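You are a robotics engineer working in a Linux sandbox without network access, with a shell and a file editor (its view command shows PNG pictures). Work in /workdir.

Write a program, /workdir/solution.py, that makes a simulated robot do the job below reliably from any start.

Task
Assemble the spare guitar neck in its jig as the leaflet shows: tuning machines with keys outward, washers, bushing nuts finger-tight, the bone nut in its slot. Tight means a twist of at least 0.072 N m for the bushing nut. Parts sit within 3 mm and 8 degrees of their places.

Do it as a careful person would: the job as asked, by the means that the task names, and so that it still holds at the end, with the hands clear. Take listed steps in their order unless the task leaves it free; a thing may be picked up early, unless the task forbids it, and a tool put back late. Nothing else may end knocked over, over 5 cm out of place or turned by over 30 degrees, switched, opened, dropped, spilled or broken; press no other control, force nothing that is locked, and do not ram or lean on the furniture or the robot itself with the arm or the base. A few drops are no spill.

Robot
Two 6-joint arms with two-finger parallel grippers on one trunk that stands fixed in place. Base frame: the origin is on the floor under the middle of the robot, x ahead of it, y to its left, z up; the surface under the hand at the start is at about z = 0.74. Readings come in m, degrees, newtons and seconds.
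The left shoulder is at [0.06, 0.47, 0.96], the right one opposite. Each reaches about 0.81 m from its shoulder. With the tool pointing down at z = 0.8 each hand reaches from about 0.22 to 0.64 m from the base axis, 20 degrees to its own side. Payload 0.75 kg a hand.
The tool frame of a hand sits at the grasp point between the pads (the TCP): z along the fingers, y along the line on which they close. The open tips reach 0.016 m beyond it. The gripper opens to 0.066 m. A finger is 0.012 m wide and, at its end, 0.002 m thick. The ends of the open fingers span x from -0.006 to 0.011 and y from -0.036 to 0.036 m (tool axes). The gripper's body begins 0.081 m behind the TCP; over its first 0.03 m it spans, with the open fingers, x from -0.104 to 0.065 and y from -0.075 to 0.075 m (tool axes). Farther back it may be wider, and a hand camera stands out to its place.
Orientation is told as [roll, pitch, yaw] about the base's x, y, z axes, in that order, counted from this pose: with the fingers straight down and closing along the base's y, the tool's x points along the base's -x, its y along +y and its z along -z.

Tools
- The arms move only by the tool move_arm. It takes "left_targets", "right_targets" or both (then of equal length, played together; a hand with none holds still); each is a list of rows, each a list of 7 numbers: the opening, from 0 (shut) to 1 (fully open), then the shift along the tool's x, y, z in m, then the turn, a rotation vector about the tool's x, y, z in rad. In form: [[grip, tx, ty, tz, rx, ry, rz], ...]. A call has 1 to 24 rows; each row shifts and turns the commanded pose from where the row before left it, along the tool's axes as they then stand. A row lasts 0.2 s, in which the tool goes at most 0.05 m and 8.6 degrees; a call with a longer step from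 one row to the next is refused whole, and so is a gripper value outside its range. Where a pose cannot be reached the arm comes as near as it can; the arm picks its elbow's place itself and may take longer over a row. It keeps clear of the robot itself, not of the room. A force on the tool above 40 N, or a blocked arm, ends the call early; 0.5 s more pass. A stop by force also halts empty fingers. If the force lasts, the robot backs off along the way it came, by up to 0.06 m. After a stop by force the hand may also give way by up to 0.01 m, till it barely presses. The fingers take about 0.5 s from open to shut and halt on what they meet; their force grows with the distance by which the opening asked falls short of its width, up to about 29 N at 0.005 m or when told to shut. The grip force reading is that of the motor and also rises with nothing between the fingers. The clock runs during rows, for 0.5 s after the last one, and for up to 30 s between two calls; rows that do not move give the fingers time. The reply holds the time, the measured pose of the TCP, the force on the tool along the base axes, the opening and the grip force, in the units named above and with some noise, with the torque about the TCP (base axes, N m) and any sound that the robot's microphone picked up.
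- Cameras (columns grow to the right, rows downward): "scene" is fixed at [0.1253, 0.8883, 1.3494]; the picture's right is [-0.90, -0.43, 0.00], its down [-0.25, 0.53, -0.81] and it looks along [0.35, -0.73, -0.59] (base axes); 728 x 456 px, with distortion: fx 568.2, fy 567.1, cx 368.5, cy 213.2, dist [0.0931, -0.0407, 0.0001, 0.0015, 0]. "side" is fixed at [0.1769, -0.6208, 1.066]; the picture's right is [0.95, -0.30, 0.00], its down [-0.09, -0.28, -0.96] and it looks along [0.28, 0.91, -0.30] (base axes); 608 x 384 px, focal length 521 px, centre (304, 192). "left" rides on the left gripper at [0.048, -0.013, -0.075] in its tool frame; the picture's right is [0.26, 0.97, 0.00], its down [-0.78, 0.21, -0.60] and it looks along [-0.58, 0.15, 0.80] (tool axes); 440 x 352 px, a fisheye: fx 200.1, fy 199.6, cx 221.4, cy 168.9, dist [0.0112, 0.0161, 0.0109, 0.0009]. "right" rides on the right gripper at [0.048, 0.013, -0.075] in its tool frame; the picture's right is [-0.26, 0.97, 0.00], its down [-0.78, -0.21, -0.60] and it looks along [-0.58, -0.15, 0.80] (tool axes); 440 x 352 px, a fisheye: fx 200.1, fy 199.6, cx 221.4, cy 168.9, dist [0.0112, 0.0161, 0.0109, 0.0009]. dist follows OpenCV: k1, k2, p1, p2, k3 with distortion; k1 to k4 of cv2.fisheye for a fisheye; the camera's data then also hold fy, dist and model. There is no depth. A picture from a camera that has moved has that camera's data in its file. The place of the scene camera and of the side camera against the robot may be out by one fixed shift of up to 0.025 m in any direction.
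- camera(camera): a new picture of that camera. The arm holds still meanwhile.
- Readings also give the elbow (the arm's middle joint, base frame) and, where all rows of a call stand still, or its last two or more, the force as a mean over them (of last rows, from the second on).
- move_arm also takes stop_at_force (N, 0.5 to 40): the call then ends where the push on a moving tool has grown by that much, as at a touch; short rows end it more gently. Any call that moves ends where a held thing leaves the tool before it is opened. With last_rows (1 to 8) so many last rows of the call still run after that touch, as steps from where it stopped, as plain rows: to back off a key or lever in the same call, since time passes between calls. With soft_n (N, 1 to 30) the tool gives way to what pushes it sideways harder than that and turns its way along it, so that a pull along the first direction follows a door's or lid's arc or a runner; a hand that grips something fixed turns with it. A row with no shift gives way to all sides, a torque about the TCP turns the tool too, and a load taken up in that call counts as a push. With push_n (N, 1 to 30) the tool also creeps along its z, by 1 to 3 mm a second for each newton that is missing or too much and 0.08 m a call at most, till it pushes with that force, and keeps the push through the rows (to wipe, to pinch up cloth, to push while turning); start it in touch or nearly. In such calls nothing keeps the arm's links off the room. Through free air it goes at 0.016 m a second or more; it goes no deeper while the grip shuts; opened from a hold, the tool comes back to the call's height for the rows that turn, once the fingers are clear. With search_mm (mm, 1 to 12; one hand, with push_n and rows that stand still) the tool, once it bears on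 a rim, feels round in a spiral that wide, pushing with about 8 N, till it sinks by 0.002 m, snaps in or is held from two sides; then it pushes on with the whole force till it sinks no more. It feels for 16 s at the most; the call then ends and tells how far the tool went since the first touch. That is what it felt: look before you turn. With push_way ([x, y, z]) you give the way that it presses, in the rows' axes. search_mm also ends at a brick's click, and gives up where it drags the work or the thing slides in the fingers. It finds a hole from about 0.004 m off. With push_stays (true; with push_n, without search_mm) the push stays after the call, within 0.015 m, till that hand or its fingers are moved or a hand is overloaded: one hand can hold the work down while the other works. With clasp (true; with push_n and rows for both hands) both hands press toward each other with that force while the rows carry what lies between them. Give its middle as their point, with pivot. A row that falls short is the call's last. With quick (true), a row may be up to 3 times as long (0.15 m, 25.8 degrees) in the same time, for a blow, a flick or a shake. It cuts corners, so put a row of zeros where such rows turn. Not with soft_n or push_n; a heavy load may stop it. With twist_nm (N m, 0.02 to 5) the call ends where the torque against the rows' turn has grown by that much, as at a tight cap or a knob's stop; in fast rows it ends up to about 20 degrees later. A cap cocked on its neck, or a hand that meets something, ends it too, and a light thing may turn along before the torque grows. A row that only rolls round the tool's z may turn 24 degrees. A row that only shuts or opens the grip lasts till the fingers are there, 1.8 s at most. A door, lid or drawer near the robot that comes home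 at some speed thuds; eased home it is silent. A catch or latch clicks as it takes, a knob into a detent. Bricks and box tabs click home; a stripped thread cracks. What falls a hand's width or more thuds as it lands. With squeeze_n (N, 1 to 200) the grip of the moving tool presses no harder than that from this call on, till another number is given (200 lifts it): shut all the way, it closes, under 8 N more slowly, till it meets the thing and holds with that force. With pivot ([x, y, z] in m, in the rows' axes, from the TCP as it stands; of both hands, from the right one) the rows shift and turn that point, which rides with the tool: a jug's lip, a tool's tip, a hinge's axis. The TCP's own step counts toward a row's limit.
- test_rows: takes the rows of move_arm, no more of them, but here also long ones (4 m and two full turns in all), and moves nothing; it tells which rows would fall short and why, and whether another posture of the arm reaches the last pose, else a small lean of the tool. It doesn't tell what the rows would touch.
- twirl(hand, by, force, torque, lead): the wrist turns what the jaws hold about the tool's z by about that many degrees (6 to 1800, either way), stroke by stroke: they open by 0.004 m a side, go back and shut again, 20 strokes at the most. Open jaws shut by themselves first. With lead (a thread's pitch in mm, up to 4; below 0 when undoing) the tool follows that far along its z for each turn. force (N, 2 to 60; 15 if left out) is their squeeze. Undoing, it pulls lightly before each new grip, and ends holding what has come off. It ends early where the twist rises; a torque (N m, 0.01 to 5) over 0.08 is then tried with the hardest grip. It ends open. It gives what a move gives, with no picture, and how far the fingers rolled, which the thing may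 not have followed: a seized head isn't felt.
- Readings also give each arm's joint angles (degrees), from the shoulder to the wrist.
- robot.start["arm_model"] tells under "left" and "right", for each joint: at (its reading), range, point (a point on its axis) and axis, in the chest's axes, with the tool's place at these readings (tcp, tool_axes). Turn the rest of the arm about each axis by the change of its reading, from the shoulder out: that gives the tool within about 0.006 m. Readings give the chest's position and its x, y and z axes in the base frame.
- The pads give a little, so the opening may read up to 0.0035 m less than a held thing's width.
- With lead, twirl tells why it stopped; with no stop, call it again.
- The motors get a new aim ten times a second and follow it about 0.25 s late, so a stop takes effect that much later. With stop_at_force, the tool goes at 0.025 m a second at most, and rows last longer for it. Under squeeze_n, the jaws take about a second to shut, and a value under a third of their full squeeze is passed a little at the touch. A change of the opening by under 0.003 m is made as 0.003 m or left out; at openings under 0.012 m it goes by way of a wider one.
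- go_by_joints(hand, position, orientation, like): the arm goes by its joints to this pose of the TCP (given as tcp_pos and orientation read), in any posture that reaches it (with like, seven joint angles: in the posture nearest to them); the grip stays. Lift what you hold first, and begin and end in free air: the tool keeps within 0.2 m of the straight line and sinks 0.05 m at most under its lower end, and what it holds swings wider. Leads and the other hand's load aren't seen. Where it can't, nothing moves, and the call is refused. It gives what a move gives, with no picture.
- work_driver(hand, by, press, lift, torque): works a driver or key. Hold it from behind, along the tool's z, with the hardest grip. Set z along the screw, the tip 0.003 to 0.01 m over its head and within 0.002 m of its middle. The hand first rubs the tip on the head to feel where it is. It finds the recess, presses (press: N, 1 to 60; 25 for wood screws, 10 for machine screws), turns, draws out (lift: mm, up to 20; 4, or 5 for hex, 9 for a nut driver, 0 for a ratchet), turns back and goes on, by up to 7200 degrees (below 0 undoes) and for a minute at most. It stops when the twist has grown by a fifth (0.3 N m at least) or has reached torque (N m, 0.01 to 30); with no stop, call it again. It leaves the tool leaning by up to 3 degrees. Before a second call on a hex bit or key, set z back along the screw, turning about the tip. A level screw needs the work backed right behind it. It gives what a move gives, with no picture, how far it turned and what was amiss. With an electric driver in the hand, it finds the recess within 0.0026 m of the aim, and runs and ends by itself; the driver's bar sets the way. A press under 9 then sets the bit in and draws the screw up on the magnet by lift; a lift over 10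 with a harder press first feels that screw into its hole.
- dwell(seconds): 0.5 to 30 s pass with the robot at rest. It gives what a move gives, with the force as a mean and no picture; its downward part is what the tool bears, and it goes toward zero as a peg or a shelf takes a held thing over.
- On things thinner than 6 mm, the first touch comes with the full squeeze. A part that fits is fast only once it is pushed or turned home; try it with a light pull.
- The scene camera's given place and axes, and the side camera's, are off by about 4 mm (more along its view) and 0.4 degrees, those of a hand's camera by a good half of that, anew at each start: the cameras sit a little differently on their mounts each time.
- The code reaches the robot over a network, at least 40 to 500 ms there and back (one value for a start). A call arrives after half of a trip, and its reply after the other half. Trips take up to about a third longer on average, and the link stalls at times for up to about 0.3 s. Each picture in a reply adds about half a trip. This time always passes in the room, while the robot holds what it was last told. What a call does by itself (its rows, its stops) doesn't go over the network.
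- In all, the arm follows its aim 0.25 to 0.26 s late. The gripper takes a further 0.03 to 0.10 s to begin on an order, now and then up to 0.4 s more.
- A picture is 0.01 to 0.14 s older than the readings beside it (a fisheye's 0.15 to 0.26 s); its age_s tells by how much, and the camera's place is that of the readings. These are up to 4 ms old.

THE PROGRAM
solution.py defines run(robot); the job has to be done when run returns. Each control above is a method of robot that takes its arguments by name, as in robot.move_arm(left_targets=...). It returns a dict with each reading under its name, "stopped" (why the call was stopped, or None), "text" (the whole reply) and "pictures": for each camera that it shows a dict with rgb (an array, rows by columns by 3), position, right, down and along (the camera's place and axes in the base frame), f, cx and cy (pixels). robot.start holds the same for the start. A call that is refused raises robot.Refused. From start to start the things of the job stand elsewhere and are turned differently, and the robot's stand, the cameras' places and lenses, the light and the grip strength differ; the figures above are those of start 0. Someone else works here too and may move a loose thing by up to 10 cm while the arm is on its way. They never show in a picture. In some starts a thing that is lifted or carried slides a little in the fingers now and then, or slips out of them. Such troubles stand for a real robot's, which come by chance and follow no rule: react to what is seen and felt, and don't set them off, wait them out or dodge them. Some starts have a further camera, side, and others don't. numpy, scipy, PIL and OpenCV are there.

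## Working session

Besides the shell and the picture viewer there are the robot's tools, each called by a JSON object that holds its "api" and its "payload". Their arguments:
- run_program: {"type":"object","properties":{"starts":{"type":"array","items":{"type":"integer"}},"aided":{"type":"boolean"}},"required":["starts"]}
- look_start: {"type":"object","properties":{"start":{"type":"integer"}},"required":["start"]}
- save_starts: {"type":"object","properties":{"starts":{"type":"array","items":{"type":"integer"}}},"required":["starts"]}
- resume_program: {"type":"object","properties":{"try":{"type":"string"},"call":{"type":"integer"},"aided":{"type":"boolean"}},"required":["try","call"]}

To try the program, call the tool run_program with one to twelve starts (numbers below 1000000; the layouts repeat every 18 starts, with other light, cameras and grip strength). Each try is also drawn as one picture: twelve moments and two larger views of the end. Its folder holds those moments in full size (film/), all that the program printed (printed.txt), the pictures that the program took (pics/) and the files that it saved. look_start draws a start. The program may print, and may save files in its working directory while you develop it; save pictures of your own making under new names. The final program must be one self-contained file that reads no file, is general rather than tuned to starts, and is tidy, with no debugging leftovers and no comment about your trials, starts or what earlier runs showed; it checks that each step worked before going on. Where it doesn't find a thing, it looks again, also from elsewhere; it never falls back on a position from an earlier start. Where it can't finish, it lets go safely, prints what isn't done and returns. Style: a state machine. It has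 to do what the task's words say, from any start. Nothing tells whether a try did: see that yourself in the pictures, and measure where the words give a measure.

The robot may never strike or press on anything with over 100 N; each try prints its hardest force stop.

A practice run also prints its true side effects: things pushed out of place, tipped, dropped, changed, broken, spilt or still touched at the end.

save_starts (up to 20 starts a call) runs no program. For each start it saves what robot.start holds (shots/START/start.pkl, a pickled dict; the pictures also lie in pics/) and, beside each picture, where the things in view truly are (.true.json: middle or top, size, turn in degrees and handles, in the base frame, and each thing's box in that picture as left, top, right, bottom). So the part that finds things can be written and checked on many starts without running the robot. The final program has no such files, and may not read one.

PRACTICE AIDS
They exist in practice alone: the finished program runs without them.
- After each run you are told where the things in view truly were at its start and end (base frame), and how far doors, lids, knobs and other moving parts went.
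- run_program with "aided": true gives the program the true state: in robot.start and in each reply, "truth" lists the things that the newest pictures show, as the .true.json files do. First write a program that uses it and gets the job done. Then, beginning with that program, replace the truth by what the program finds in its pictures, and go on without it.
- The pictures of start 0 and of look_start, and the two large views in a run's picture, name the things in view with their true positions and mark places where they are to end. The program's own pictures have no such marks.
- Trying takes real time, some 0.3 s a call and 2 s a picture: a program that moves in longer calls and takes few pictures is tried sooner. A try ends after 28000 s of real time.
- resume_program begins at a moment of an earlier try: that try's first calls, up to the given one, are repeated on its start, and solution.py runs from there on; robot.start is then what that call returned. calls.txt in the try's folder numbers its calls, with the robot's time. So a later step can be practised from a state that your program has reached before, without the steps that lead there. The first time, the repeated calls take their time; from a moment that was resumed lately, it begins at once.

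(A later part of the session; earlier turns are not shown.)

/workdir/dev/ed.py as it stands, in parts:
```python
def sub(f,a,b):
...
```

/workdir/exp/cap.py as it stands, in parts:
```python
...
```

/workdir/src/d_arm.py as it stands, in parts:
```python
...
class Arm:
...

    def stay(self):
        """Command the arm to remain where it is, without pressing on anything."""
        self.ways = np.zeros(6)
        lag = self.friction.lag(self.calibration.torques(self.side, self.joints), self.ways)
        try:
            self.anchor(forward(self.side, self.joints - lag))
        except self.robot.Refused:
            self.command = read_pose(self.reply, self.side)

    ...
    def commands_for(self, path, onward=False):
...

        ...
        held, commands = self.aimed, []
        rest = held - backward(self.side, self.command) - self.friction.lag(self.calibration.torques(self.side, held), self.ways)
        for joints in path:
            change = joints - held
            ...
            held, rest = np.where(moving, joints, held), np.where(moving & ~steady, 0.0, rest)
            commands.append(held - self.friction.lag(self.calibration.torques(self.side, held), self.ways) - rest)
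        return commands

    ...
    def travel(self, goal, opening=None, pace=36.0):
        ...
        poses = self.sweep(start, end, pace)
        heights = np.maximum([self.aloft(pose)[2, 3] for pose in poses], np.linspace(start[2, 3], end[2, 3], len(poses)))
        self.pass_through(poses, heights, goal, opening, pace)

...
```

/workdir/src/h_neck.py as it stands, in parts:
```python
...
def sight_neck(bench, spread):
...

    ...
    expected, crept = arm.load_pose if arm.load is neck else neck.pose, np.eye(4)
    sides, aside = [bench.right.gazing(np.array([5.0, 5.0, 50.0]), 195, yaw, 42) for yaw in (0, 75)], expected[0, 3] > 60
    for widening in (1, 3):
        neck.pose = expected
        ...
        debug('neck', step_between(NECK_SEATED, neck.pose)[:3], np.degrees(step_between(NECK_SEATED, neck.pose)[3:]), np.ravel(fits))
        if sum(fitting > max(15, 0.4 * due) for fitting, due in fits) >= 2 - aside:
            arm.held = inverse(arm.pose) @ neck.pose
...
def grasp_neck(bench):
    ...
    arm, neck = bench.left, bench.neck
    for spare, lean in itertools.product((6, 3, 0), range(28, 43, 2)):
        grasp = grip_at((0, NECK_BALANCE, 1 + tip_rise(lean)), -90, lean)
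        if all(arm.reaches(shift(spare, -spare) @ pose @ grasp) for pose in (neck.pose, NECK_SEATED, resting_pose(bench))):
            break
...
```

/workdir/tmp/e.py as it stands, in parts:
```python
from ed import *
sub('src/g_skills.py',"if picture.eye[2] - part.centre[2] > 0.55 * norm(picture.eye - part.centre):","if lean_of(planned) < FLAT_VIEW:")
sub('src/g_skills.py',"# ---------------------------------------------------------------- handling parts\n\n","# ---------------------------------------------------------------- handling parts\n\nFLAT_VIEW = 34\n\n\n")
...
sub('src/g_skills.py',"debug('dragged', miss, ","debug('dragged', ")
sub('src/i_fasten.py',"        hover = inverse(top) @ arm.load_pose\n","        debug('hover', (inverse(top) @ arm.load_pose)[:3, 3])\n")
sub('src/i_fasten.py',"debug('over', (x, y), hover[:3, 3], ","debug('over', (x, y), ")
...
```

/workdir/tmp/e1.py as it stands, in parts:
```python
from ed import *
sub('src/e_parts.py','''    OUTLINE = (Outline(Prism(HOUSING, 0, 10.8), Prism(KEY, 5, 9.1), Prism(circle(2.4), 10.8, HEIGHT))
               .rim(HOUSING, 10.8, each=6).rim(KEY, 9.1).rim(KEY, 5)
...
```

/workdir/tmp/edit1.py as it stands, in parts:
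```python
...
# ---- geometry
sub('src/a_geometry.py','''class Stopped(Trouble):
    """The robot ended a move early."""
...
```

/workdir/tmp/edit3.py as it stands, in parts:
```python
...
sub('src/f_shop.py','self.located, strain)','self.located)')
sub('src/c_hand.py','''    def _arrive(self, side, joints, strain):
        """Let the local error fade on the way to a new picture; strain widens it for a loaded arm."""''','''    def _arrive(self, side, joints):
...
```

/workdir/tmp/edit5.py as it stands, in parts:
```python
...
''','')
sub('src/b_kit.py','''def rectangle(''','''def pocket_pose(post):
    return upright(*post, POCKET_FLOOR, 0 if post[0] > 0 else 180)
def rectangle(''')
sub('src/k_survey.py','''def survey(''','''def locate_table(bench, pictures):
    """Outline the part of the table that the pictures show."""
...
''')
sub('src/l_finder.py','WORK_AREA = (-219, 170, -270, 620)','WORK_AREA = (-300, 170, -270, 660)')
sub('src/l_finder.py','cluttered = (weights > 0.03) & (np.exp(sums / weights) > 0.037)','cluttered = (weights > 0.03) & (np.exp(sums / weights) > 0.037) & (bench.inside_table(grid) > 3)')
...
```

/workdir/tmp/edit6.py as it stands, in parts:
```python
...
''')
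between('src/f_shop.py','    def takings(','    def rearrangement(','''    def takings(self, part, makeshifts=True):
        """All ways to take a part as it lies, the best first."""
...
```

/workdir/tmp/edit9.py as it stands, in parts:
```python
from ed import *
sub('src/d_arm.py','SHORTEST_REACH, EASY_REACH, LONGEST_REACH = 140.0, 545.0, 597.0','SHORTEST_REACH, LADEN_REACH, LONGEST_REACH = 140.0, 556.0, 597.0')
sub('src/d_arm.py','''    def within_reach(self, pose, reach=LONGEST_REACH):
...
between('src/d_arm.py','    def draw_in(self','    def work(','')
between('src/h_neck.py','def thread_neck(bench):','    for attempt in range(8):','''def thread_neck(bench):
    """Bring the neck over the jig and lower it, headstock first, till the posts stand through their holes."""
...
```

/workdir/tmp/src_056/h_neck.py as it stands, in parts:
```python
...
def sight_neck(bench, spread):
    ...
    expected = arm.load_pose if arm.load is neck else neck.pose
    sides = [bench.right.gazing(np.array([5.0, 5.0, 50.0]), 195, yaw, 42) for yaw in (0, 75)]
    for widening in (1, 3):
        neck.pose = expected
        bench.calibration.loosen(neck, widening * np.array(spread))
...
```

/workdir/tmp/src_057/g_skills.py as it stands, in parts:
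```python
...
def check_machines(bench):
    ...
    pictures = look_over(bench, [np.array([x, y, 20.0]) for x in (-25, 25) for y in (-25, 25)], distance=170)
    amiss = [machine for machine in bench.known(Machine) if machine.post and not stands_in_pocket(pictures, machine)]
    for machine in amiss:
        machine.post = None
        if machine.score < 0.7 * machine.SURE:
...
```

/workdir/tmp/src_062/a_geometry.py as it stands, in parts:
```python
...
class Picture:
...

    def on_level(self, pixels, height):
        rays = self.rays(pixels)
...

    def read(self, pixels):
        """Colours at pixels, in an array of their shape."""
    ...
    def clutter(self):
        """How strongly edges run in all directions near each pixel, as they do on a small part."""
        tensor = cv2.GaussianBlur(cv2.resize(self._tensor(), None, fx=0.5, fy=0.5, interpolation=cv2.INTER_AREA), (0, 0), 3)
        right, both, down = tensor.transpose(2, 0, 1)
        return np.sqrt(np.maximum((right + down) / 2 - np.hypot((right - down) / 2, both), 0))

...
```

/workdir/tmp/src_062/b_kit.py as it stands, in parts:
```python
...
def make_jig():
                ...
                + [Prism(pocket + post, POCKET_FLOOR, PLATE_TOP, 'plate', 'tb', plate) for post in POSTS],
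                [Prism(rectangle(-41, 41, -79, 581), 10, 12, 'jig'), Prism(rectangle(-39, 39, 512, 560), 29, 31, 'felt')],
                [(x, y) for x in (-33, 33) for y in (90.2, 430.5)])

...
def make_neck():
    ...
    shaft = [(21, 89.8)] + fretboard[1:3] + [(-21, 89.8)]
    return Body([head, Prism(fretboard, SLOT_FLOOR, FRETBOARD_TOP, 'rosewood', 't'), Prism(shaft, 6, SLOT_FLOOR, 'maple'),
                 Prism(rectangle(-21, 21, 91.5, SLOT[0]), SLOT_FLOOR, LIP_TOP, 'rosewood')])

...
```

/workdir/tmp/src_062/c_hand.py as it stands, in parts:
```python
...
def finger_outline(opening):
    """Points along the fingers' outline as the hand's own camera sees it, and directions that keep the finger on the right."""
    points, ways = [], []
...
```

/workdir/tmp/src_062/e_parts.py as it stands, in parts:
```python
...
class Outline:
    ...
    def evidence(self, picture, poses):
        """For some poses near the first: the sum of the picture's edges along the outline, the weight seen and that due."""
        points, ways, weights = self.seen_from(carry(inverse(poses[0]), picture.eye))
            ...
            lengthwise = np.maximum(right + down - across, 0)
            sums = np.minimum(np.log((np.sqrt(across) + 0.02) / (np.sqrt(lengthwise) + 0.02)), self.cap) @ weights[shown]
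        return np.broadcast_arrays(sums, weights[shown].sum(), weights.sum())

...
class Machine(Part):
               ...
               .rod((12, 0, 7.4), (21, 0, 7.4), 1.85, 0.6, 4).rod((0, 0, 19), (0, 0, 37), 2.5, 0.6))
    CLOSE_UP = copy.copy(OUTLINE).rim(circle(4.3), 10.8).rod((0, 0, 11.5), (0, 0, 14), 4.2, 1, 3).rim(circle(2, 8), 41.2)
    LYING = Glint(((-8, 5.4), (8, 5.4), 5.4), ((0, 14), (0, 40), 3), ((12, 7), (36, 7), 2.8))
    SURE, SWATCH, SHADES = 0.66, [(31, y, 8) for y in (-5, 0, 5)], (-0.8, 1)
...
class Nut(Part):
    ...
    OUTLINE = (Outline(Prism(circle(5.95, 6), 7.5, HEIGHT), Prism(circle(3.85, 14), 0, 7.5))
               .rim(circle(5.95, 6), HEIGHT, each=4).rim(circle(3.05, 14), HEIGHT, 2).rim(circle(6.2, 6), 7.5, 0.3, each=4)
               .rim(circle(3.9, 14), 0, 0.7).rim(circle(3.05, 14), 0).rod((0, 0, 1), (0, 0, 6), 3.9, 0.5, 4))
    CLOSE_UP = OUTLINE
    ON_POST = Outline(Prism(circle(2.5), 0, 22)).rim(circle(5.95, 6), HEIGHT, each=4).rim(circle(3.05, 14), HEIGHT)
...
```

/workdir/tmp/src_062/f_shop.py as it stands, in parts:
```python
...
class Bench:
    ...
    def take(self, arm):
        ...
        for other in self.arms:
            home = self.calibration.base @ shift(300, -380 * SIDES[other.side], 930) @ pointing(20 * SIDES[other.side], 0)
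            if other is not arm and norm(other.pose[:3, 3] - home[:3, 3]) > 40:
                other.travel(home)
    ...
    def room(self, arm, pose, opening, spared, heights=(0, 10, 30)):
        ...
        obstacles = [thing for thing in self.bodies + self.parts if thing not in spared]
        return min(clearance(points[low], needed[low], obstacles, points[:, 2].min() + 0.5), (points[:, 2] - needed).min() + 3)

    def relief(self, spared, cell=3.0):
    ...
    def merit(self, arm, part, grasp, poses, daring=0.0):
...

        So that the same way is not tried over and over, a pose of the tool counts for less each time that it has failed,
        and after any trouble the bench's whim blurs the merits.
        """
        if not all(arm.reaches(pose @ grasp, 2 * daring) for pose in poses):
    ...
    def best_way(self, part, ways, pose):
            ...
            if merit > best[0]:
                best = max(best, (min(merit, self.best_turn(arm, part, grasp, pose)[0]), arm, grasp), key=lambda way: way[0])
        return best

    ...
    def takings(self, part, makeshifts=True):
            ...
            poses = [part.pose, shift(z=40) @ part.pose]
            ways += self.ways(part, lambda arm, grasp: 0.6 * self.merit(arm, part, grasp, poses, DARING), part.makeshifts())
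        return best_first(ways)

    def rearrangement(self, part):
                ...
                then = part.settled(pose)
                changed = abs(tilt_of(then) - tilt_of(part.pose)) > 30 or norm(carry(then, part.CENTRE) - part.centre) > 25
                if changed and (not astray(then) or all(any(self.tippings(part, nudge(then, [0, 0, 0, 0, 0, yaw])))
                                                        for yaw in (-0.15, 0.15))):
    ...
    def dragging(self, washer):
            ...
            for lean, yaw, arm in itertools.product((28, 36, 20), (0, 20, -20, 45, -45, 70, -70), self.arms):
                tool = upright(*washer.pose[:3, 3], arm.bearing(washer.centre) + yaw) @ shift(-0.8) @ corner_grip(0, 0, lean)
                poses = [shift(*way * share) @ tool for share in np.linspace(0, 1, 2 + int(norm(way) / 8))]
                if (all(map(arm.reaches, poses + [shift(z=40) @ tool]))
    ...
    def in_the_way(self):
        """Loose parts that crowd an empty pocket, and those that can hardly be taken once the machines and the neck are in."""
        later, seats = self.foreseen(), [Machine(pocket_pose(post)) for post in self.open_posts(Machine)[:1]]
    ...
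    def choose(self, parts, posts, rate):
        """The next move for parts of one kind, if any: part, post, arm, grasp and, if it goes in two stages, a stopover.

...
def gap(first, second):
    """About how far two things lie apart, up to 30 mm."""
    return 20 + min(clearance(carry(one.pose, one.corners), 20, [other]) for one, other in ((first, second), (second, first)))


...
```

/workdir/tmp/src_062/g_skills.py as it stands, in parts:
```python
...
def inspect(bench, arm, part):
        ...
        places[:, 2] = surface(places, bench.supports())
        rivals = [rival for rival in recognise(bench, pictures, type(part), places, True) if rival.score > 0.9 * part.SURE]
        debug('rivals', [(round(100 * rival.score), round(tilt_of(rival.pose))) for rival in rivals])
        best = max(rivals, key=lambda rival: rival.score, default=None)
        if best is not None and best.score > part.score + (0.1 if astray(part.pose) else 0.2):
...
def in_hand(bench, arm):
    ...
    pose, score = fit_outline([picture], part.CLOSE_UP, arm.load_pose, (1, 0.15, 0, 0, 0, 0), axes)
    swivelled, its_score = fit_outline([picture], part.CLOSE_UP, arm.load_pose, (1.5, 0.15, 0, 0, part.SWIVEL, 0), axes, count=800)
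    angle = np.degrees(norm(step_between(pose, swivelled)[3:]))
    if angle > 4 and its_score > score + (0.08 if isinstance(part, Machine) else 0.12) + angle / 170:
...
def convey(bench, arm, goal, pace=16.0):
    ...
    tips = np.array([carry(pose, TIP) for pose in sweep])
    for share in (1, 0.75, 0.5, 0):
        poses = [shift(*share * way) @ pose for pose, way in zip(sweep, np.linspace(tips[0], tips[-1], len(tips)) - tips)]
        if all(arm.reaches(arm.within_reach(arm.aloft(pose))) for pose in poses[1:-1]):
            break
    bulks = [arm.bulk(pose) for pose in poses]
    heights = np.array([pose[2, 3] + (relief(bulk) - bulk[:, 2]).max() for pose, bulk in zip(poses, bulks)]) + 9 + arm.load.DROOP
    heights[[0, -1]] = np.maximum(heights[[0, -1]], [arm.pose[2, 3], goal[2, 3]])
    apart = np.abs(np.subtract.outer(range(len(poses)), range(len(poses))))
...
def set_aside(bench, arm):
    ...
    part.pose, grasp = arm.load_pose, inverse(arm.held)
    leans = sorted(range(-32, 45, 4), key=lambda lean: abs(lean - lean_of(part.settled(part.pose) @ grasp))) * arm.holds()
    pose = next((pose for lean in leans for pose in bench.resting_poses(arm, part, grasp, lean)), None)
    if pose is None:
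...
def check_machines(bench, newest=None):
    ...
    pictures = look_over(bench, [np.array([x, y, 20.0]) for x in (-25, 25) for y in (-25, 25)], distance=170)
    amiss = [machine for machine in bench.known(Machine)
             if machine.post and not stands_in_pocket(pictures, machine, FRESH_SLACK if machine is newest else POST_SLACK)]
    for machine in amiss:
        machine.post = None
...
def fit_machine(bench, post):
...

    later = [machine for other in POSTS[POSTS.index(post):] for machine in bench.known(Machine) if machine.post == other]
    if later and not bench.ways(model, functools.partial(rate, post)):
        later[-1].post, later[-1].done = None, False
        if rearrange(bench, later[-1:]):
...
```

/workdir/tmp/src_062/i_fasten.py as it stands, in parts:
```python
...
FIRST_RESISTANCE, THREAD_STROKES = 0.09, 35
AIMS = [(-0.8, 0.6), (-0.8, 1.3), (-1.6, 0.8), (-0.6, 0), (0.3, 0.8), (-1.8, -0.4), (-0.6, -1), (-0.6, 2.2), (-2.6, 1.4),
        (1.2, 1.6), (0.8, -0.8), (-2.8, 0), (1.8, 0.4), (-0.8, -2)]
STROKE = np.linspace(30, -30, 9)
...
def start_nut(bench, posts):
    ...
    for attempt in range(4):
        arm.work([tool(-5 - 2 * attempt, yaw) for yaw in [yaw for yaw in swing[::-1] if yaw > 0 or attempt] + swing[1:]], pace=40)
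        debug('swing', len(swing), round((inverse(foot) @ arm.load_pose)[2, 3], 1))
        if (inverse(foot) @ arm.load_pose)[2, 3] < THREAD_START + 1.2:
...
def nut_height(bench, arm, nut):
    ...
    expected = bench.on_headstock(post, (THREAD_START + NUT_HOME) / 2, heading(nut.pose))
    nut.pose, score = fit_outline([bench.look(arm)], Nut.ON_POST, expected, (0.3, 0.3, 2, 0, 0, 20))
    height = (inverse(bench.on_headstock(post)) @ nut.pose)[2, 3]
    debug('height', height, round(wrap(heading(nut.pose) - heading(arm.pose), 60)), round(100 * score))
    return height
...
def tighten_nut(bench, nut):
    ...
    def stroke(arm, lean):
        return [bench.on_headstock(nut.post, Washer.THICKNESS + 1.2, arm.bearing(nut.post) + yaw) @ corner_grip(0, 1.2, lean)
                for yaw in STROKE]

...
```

```bash
cd /workdir && cp -r src tmp/src_pre_tidy && sed -n 308,312p solution.py; sed -n 328,331p solution.py; cat > tmp/edit10.py <<'E'
from ed import *
between('src/a_geometry.py','    def on_level(','    def read(','')
sub('src/a_geometry.py','''        tensor = cv2.GaussianBlur(cv2.resize(self._tensor(), None, fx=0.5, fy=0.5, interpolation=cv2.INTER_AREA), (0, 0), 3)
        right, both, down = tensor.transpose(2, 0, 1)
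''','''        halved = cv2.resize(self._tensor(), None, fx=0.5, fy=0.5, interpolation=cv2.INTER_AREA)
        right, both, down = cv2.GaussianBlur(halved, (0, 0), 3).transpose(2, 0, 1)
''')
sub('src/b_kit.py',"""12, 'jig'), Prism(rectangle(-39, 39, 512, 560), 29, 31, 'felt')],""","""12, 'jig'),
                 Prism(rectangle(-39, 39, 512, 560), 29, 31, 'felt')],""")
sub('src/b_kit.py',"""'rosewood', 't'), Prism(shaft, 6, SLOT_FLOOR, 'maple'),""","""'rosewood', 't'),
                 Prism(shaft, 6, SLOT_FLOOR, 'maple'),""")
sub('src/c_hand.py','''"""Points along the fingers' outline as the hand's own camera sees it, and directions that keep the finger on the right."""''','''"""Points along the fingers' outline as their camera sees it, and directions that keep the finger on the right."""''')
sub('src/d_arm.py','''        rest = held - backward(self.side, self.command) - self.friction.lag(self.calibration.torques(self.side, held), self.ways)
''','''        rest = held - backward(self.side, self.command) - self.lag(held)
''')
sub('src/d_arm.py','''            commands.append(held - self.friction.lag(self.calibration.torques(self.side, held), self.ways) - rest)
''','''            commands.append(held - self.lag(held) - rest)
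''')
sub('src/d_arm.py','''        lag = self.friction.lag(self.calibration.torques(self.side, self.joints), self.ways)
        try:
            self.anchor(forward(self.side, self.joints - lag))
''','''        try:
            self.anchor(forward(self.side, self.joints - self.lag(self.joints)))
''')
sub('src/d_arm.py','''    def stay(self):
''','''    def lag(self, joints):
        return self.friction.lag(self.calibration.torques(self.side, joints), self.ways)

    def stay(self):
''')
sub('src/d_arm.py','''        heights = np.maximum([self.aloft(pose)[2, 3] for pose in poses], np.linspace(start[2, 3], end[2, 3], len(poses)))
''','''        slope = np.linspace(start[2, 3], end[2, 3], len(poses))
        heights = np.maximum([self.aloft(pose)[2, 3] for pose in poses], slope)
''')
sub('src/e_parts.py','''"""For some poses near the first: the sum of the picture's edges along the outline, the weight seen and that due."""''','''"""For poses near the first: the sum of a picture's edges along the outline, the weight seen and that due."""''')
sub('src/e_parts.py','''            sums = np.minimum(np.log((np.sqrt(across) + 0.02) / (np.sqrt(lengthwise) + 0.02)), self.cap) @ weights[shown]
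''','''            contrast = np.log((np.sqrt(across) + 0.02) / (np.sqrt(lengthwise) + 0.02))
            sums = np.minimum(contrast, self.cap) @ weights[shown]
''')
sub('src/e_parts.py','''    CLOSE_UP = copy.copy(OUTLINE).rim(circle(4.3), 10.8).rod((0, 0, 11.5), (0, 0, 14), 4.2, 1, 3).rim(circle(2, 8), 41.2)
''','''    CLOSE_UP = (copy.copy(OUTLINE).rim(circle(4.3), 10.8).rod((0, 0, 11.5), (0, 0, 14), 4.2, 1, 3)
                .rim(circle(2, 8), 41.2))
''')
sub('src/e_parts.py','''.rim(circle(3.05, 14), HEIGHT, 2).rim(circle(6.2, 6), 7.5, 0.3, each=4)
               .rim(circle(3.9, 14), 0, 0.7).rim(circle(3.05, 14), 0).rod((0, 0, 1), (0, 0, 6), 3.9, 0.5, 4))''','''.rim(circle(3.05, 14), HEIGHT, 2)
               .rim(circle(6.2, 6), 7.5, 0.3, each=4).rim(circle(3.9, 14), 0, 0.7).rim(circle(3.05, 14), 0)
               .rod((0, 0, 1), (0, 0, 6), 3.9, 0.5, 4))''')
sub('src/f_shop.py','''            home = self.calibration.base @ shift(300, -380 * SIDES[other.side], 930) @ pointing(20 * SIDES[other.side], 0)
''','''            sign = SIDES[other.side]
            home = self.calibration.base @ shift(300, -380 * sign, 930) @ pointing(20 * sign, 0)
''')
sub('src/f_shop.py','''        return min(clearance(points[low], needed[low], obstacles, points[:, 2].min() + 0.5), (points[:, 2] - needed).min() + 3)
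''','''        over_table = (points[:, 2] - needed).min() + 3
        return min(clearance(points[low], needed[low], obstacles, points[:, 2].min() + 0.5), over_table)
''')
sub('src/f_shop.py','''        So that the same way is not tried over and over, a pose of the tool counts for less each time that it has failed,
        and after any trouble the bench's whim blurs the merits.
''','''        So that the same way is not tried over and over, a pose of the tool counts for less each time that it has
        failed, and after any trouble the bench's whim blurs the merits.
''')
sub('src/f_shop.py','''                best = max(best, (min(merit, self.best_turn(arm, part, grasp, pose)[0]), arm, grasp), key=lambda way: way[0])
''','''                there = self.best_turn(arm, part, grasp, pose)[0]
                best = max(best, (min(merit, there), arm, grasp), key=lambda way: way[0])
''')
sub('src/f_shop.py','''            ways += self.ways(part, lambda arm, grasp: 0.6 * self.merit(arm, part, grasp, poses, DARING), part.makeshifts())
''','''            ways += self.ways(part, lambda arm, grasp: 0.6 * self.merit(arm, part, grasp, poses, DARING),
                              part.makeshifts())
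''')
sub('src/f_shop.py','''                changed = abs(tilt_of(then) - tilt_of(part.pose)) > 30 or norm(carry(then, part.CENTRE) - part.centre) > 25
''','''                tipped = abs(tilt_of(then) - tilt_of(part.pose)) > 30
                changed = tipped or norm(carry(then, part.CENTRE) - part.centre) > 25
''')
sub('src/f_shop.py','''                tool = upright(*washer.pose[:3, 3], arm.bearing(washer.centre) + yaw) @ shift(-0.8) @ corner_grip(0, 0, lean)
''','''                facing = upright(*washer.pose[:3, 3], arm.bearing(washer.centre) + yaw)
                tool = facing @ shift(-0.8) @ corner_grip(0, 0, lean)
''')
sub('src/f_shop.py','''"""Loose parts that crowd an empty pocket, and those that can hardly be taken once the machines and the neck are in."""''','''"""Loose parts that crowd an empty pocket, and those that can hardly be taken once the neck is in."""''')
sub('src/f_shop.py','''"""The next move for parts of one kind, if any: part, post, arm, grasp and, if it goes in two stages, a stopover.''','''"""The next move for parts of one kind, if any: part, post, arm, grasp and, if it takes two stages, a stopover.''')
sub('src/f_shop.py','''    return 20 + min(clearance(carry(one.pose, one.corners), 20, [other]) for one, other in ((first, second), (second, first)))
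''','''    pairs = (first, second), (second, first)
    return 20 + min(clearance(carry(one.pose, one.corners), 20, [other]) for one, other in pairs)
''')
sub('src/g_skills.py','''        rivals = [rival for rival in recognise(bench, pictures, type(part), places, True) if rival.score > 0.9 * part.SURE]
''','''        rivals = [rival for rival in recognise(bench, pictures, type(part), places, True)
                  if rival.score > 0.9 * part.SURE]
''')
sub('src/g_skills.py','''    swivelled, its_score = fit_outline([picture], part.CLOSE_UP, arm.load_pose, (1.5, 0.15, 0, 0, part.SWIVEL, 0), axes, count=800)
''','''    spread = 1.5, 0.15, 0, 0, part.SWIVEL, 0
    swivelled, its_score = fit_outline([picture], part.CLOSE_UP, arm.load_pose, spread, axes, count=800)
''')
sub('src/g_skills.py','''    for share in (1, 0.75, 0.5, 0):
        poses = [shift(*share * way) @ pose for pose, way in zip(sweep, np.linspace(tips[0], tips[-1], len(tips)) - tips)]
''','''    bulges = tips - np.linspace(tips[0], tips[-1], len(tips))
    for share in (1, 0.75, 0.5, 0):
        poses = [shift(*-share * bulge) @ pose for pose, bulge in zip(sweep, bulges)]
''')
sub('src/g_skills.py','''    heights = np.array([pose[2, 3] + (relief(bulk) - bulk[:, 2]).max() for pose, bulk in zip(poses, bulks)]) + 9 + arm.load.DROOP
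''','''    grazing = np.array([pose[2, 3] + (relief(bulk) - bulk[:, 2]).max() for pose, bulk in zip(poses, bulks)])
    heights = grazing + 9 + arm.load.DROOP
''')
sub('src/g_skills.py','''    leans = sorted(range(-32, 45, 4), key=lambda lean: abs(lean - lean_of(part.settled(part.pose) @ grasp))) * arm.holds()
''','''    level = lean_of(part.settled(part.pose) @ grasp)
    leans = sorted(range(-32, 45, 4), key=lambda lean: abs(lean - level)) if arm.holds() else []
''')
sub('src/g_skills.py','''    amiss = [machine for machine in bench.known(Machine)
             if machine.post and not stands_in_pocket(pictures, machine, FRESH_SLACK if machine is newest else POST_SLACK)]
''','''    amiss = [machine for machine in bench.known(Machine) if machine.post
             and not stands_in_pocket(pictures, machine, FRESH_SLACK if machine is newest else POST_SLACK)]
''')
sub('src/g_skills.py','''    later = [machine for other in POSTS[POSTS.index(post):] for machine in bench.known(Machine) if machine.post == other]
''','''    later = [machine for other in POSTS[POSTS.index(post):]
             for machine in bench.known(Machine) if machine.post == other]
''')
sub('src/h_neck.py','''    sides, aside = [bench.right.gazing(np.array([5.0, 5.0, 50.0]), 195, yaw, 42) for yaw in (0, 75)], expected[0, 3] > 60
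''','''    sides = [bench.right.gazing(np.array([5.0, 5.0, 50.0]), 195, yaw, 42) for yaw in (0, 75)]
    views_needed = 1 if expected[0, 3] > 60 else 2
''')
sub('src/h_neck.py','>= 2 - aside:','>= views_needed:')
sub('src/h_neck.py','''    for spare, lean in itertools.product((6, 3, 0), range(28, 43, 2)):
''','''    places = neck.pose, NECK_SEATED, resting_pose(bench)
    for spare, lean in itertools.product((6, 3, 0), range(28, 43, 2)):
''')
sub('src/h_neck.py','for pose in (neck.pose, NECK_SEATED, resting_pose(bench))):','for pose in places):')
sub('src/i_fasten.py','''(-0.6, 2.2), (-2.6, 1.4),
        (1.2, 1.6)''','''(-0.6, 2.2),
        (-2.6, 1.4), (1.2, 1.6)''')
sub('src/i_fasten.py','''        arm.work([tool(-5 - 2 * attempt, yaw) for yaw in [yaw for yaw in swing[::-1] if yaw > 0 or attempt] + swing[1:]], pace=40)
''','''        back = [yaw for yaw in swing[::-1] if yaw > 0 or attempt]
        arm.work([tool(-5 - 2 * attempt, yaw) for yaw in back + swing[1:]], pace=40)
''')
sub('src/i_fasten.py','''        return [bench.on_headstock(nut.post, Washer.THICKNESS + 1.2, arm.bearing(nut.post) + yaw) @ corner_grip(0, 1.2, lean)
                for yaw in STROKE]
''','''        return [bench.on_headstock(nut.post, Washer.THICKNESS + 1.2, yaw) @ corner_grip(0, 1.2, lean)
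                for yaw in arm.bearing(nut.post) + STROKE]
''')
sub('src/i_fasten.py','''        passed, tight = twist_nut(arm, [shift(*-bias) @ pose for pose in poses], forced or nut.strokes >= THREAD_STROKES)
''','''        stepwise = forced or nut.strokes >= THREAD_STROKES
        passed, tight = twist_nut(arm, [shift(*-bias) @ pose for pose in poses], stepwise)
''')
sub('src/i_fasten.py','''    nut.pose, score = fit_outline([bench.look(arm)], Nut.ON_POST, expected, (0.3, 0.3, 2, 0, 0, 20))
''','''    nut.pose = fit_outline([bench.look(arm)], Nut.ON_POST, expected, (0.3, 0.3, 2, 0, 0, 20))[0]
''')
sub('src/i_fasten.py',', 60)), round(100 * score))',', 60)))')
sub('src/k_survey.py','''            score, pose = search_body([picture], bench.jig, 0.0, (-200, 200, -250, 750), np.arange(-12, 13, 4))
''','''            pose = search_body([picture], bench.jig, 0.0, (-200, 200, -250, 750), np.arange(-12, 13, 4))[1]
''')
sub('src/k_survey.py',"arm.side, round(100 * score), pose[:2, 3]","arm.side, pose[:2, 3]")
sub('src/l_finder.py','''    taken = [other.centre for other in bench.parts] + [carry(body.pose, (*screw, 0)) for body in bench.bodies for screw in body.screws]
''','''    screws = [carry(body.pose, (*screw, 0)) for body in bench.bodies for screw in body.screws]
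    taken = [other.centre for other in bench.parts] + screws
''')
sub('src/l_finder.py','''    for part in sorted(found, key=lambda part: (not isinstance(part, Machine), 0.3 * bench.mistrust(part) - part.score)):
        if part.score > part.SURE and bench.missing(type(part)) and bench.mistrust(part) < credit and is_new(bench, part):
''','''    found.sort(key=lambda part: (not isinstance(part, Machine), 0.3 * bench.mistrust(part) - part.score))
    for part in found:
        believed = part.score > part.SURE and bench.mistrust(part) < credit
        if believed and bench.missing(type(part)) and is_new(bench, part):
''')
E
dev/py tmp/edit10.py && python3 build.py final && awk 'length>120 {print FNR": "length": "$0}' solution.py; cat dev/mock.py | head -60; cat dev/offline.py
```

```text
                 Prism(rectangle(32.7, 40, 511, 560.5), 29.4, 42.6, 'jig', 'tbv')]
                + [Prism(pocket + post, POCKET_FLOOR, PLATE_TOP, 'plate', 'tb', plate) for post in POSTS],
                [Prism(rectangle(-41, 41, -79, 581), 10, 12, 'jig'), Prism(rectangle(-39, 39, 512, 560), 29, 31, 'felt')],
                [(x, y) for x in (-33, 33) for y in (90.2, 430.5)])

    shaft = [(21, 89.8)] + fretboard[1:3] + [(-21, 89.8)]
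    return Body([head, Prism(fretboard, SLOT_FLOOR, FRETBOARD_TOP, 'rosewood', 't'), Prism(shaft, 6, SLOT_FLOOR, 'maple'),
                 Prism(rectangle(-21, 21, 91.5, SLOT[0]), SLOT_FLOOR, LIP_TOP, 'rosewood')])

"""Kinematic mock: checks control flow and planning on the recorded surveys."""
from cands import *
import sol,time,traceback,copy,multiprocessing as mp
cv2.setNumThreads(1)
class Refused(Exception): pass
class Fake:
    Refused=Refused
    def __init__(s,b,log):
        s.b=b; s.cmd={a.side:forward(a.side,a.joints) for a in b.arms}; s.w={k:66. for k in SIDES}; s.n=0; s.t=0; s.worst=[]
        for a in b.arms: a.command=s.cmd[a.side].copy(); a.robot=s; a.friction.terms*=0; a.friction.learn=lambda *a:None; a.load=None; a.held=np.eye(4); a.width=0
    def reply(s):
        r=dict(stopped=None); s.n+=1
        for k,c in s.cmd.items():
            r[k+'_tcp_pos']=c[:3,3]/1000; r[k+'_orientation']=Rotation.from_matrix(c[:3,:3]@DOWN[:3,:3].T).as_euler('xyz',degrees=True); r[k+'_gripper_width']=s.w[k]/1000; r[k+'_joint angles']=[0]*7
        return r
    def move_arm(s,**kw):
        for a in s.b.arms:
            k=a.side
            for row in kw.get(k+'_targets',[]):
                assert norm(row[1:4])<.05 and norm(row[4:])<.15 and 0<=row[0]<=1,row
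                s.cmd[k]=s.cmd[k]@nudge(np.eye(4),np.r_[1000*np.array(row[1:4]),row[4:]]); s.t+=.2
                j=backward(k,s.cmd[k]); over=np.degrees(np.maximum(JOINT_RANGE[:,0]-j,j-JOINT_RANGE[:,1]))
                if over.max()>4: s.worst.append((STATE[0],k,int(over.argmax()),round(over.max())))
                if row[0]>0: s.w[k]=66*row[0]
                elif a.load is None:
                    tip=carry(a.pose,TIP); p=min(s.b.parts,key=lambda p:norm(p.centre-tip))
                    s.w[k]=44 if norm(p.centre-tip)>25 else 10.4 if isinstance(p,Nut) else np.mean(p.grip(inverse(p.pose)@a.pose))
        s.t+=.8
        return s.reply()
    def go_by_joints(s,hand,position,orientation,like):
        s.cmd[hand]=read_pose({hand+'_tcp_pos':position,hand+'_orientation':orientation},hand); s.t+=1; return s.reply()
STATE=['']
def job(r):
    r,seed=(r.split(':')+[''])[:2]
    b0,P,T=dataset(r); f=f'tmp/mock_{r}.pkl'; b=b0
    b.located=list(b.bodies); fresh(b); b.lost=[]; b.phantoms=[]; b.failures=[]; b.handy=[]; b.mislaid=set(); b.oriented=list(b.arms); b.random=np.random.default_rng(0); b.whim=0
    for body in b.bodies: body.corners=np.concatenate([np.r_[p.lower,p.upper] for p in body.solids])
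    out=[]; sol.debug=lambda *a: out.append(' '.join(str(np.round(x) if isinstance(x,np.ndarray) else x) for x in a)) if a[0] in('fetch','TROUBLE') else None
    locate_table(b,P)
    if os.path.exists(f): b.parts=pickle.load(open(f,'rb'))
    else: find_parts(b,P,[]); pickle.dump(b.parts,open(f,'wb'))
    if seed:
        R=np.random.default_rng(int(seed)); b.parts=[p for p in b.parts if isinstance(p,(Washer,Bone))]; r+='_'+seed
        while b.missing(Machine):
            p=Machine(upright(R.uniform(-195,-50),R.uniform(-130,605),0,R.uniform(0,360)))
            if b.free_room(p,p.pose)>-1 and clearance(carry(p.pose,p.corners),12,b.parts)>0: b.parts.append(p)
        while b.missing(Nut):
            pose=upright(R.uniform(-207,91),R.uniform(-204,416),0,R.uniform(0,60)); pose[2,3]=surface(pose[:3,3],[b.board])
            p=Nut(pose@Nut.POSTURES[int(R.random()<.15)][0])
            if b.free_room(p,shift(z=2.1)@p.pose)>-0.5 and clearance(carry(p.pose,p.corners),8,b.parts)>0: b.parts.append(p)
    line=r[4:]+' found '+str([len(b.known(k)) for k in KINDS])+' inverted %d'%sum(astray(p.pose) for p in b.parts)
    for i in range(b.missing(Nut)): b.parts.append(Nut(upright(88,130+60*i,0)))
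    for i in range(b.missing(Washer)): b.parts.append(Washer(upright(-100,-200+30*i,0)))
    b.robot=Fake(b,None)
    class Pic: fits={b.neck:(100,100)}
    Bench.look=lambda s,arm:Pic
    sol.fit_outline=lambda pictures,outline,pose,*a,**k:(pose,1.2); sol.recognise=lambda *a:[]; sol.shaded_right=lambda *a:True
    sol.nut_height=lambda *a:NUT_HOME; real=sol.twist_nut
    def tw(arm,poses,stepwise): return real(arm,poses,False)[0],True
    sol.twist_nut=tw
"""Replays a logged run offline with the code that it ran (its solution.py)."""
import sys,types,pickle,glob,os,numpy as np,cv2
class End(BaseException): pass
def boot(run,upto,source=None):
    d='/workdir/runs/'+run
    m=types.ModuleType('sol'); sys.modules['sol']=m
    os.makedirs('/workdir/tmp/off',exist_ok=True); os.chdir('/workdir/tmp/off')
    exec(compile(open(source or d+'/solution.py').read(),'sol','exec'),m.__dict__)
    m._register=lambda:None; m.milestone=lambda job:None
    class Fake:
        start={}; Refused=type('Refused',(Exception,),{})
        def __getattr__(s,n):
            def f(**k): raise End
            return f
    robot=m.Spy(Fake())
    return m,robot
def at(m,robot,run,first,upto):
    job=m.replay(robot,run,first); robot.upto=upto; return job
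```

```bash
cd /workdir && python3 build.py dev && cp solution.py tmp/dev_now.py && cat > tmp/same.py <<'E'
import offline,sys,glob,numpy as np,time
run=sys.argv[1]
m,robot=offline.boot(run,0,'/workdir/tmp/dev_now.py')
ns=sorted(int(f.split('_')[-1][:-4]) for f in glob.glob('/workdir/runs/'+run+'/state_*.pkl'))
worst=[0,0]
class Check:
    pass
orig=m.Spy.__getattr__
def ga(s,name):
    f=orig(s,name)
    def call(**kw):
        if s.n<s.upto:
            old=s.old[s.n+1]['args']
            for k,v in kw.items():
                if isinstance(v,list):
                    if np.shape(v)!=np.shape(old.get(k)): print('shape differs at',s.n+1,k); raise offline.End
                    worst[0]=max(worst[0],np.abs(np.array(v)-np.array(old[k])).max())
            worst[1]+=1
        return f(**kw)
    return call
m.Spy.__getattr__=ga
for first,upto in eval(sys.argv[2]):
    job=offline.at(m,robot,run,first,upto); worst[:]=0,0; n0=robot.n; name=job.state.__name__
    try: job.run()
    except offline.End: pass
    print(name,n0,robot.n,worst)
E
grep "== state" runs/062_start361/debug.txt | awk '{print $1,$4,$5}' | tr '\n' ';'; echo; time timeout 500 dev/py tmp/same.py 062_start361 "[(10,330),(700,800),(1000,1130),(1650,3000)]"
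```

```text
20 (20, 'survey',;64 (20, 'machines',;79 (20, 'recover',;83 (20, 'search',;87 (20, 'orient',;137 (19, 'machines',;217 (19, 'recover',;219 (19, 'search',;266 (18, 'machines',;315 (17, 'machines',;341 (16, 'machines',;377 (15, 'machines',;433 (14, 'machines',;538 (13, 'washers',;568 (12, 'washers',;596 (11, 'washers',;619 (10, 'washers',;654 (9, 'washers',;685 (8, 'washers',;713 (7, 'washers',;897 (6, 'nuts',;1048 (5, 'nuts',;1190 (4, 'nuts',;1328 (3, 'nuts',;1477 (2, 'nuts',;1496 (2, 'recover',;1500 (2, 'search',;1506 (2, 'orient',;1779 (1, 'nuts',;1806 (0, 'finish',;Traceback (most recent call last):
  File "/workdir/tmp/same.py", line 23, in <module>
    job=offline.at(m,robot,run,first,upto); worst[:]=0,0; n0=robot.n; name=job.state.__name__
  File "/workdir/dev/offline.py", line 18, in at
    job=m.replay(robot,run,first); robot.upto=upto; return job
  File "sol", line 3008, in replay
ValueError: max() iterable argument is empty

real	0m1.054s
user	0m1.075s
sys	0m0.121s
```

```bash
cd /workdir && time timeout 560 dev/py tmp/same.py 062_start361 "[(20,330),(654,800),(1328,1600),(1779,1809)]"
```

```text
In state machines: stopped in row 21 (left hand): the held thing left the tool; the commanded pose is now the measured one
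In state machines: a tuning machine does not stand flat in its pocket
survey 20 330 [0, 310]
washers 654 800 [0, 146]
In state nuts: stopped in row 5 (left hand): the held thing left the tool; the commanded pose is now the measured one
nuts 1328 1600 [0, 272]
nuts 1779 1809 [0, 30]
real	1m40.397s
user	1m41.243s
sys	0m0.747s
```

```bash
cd /workdir && sed -i '/Job.PATIENCE=7/d' exp/cap.py && python3 build.py exp/cap.py && rm -rf tmp/src_066 && cp -r src tmp/src_066 && df -h /workdir | tail -1
```

```text
/dev/vda        252G  8.9G   73G  11% /
```

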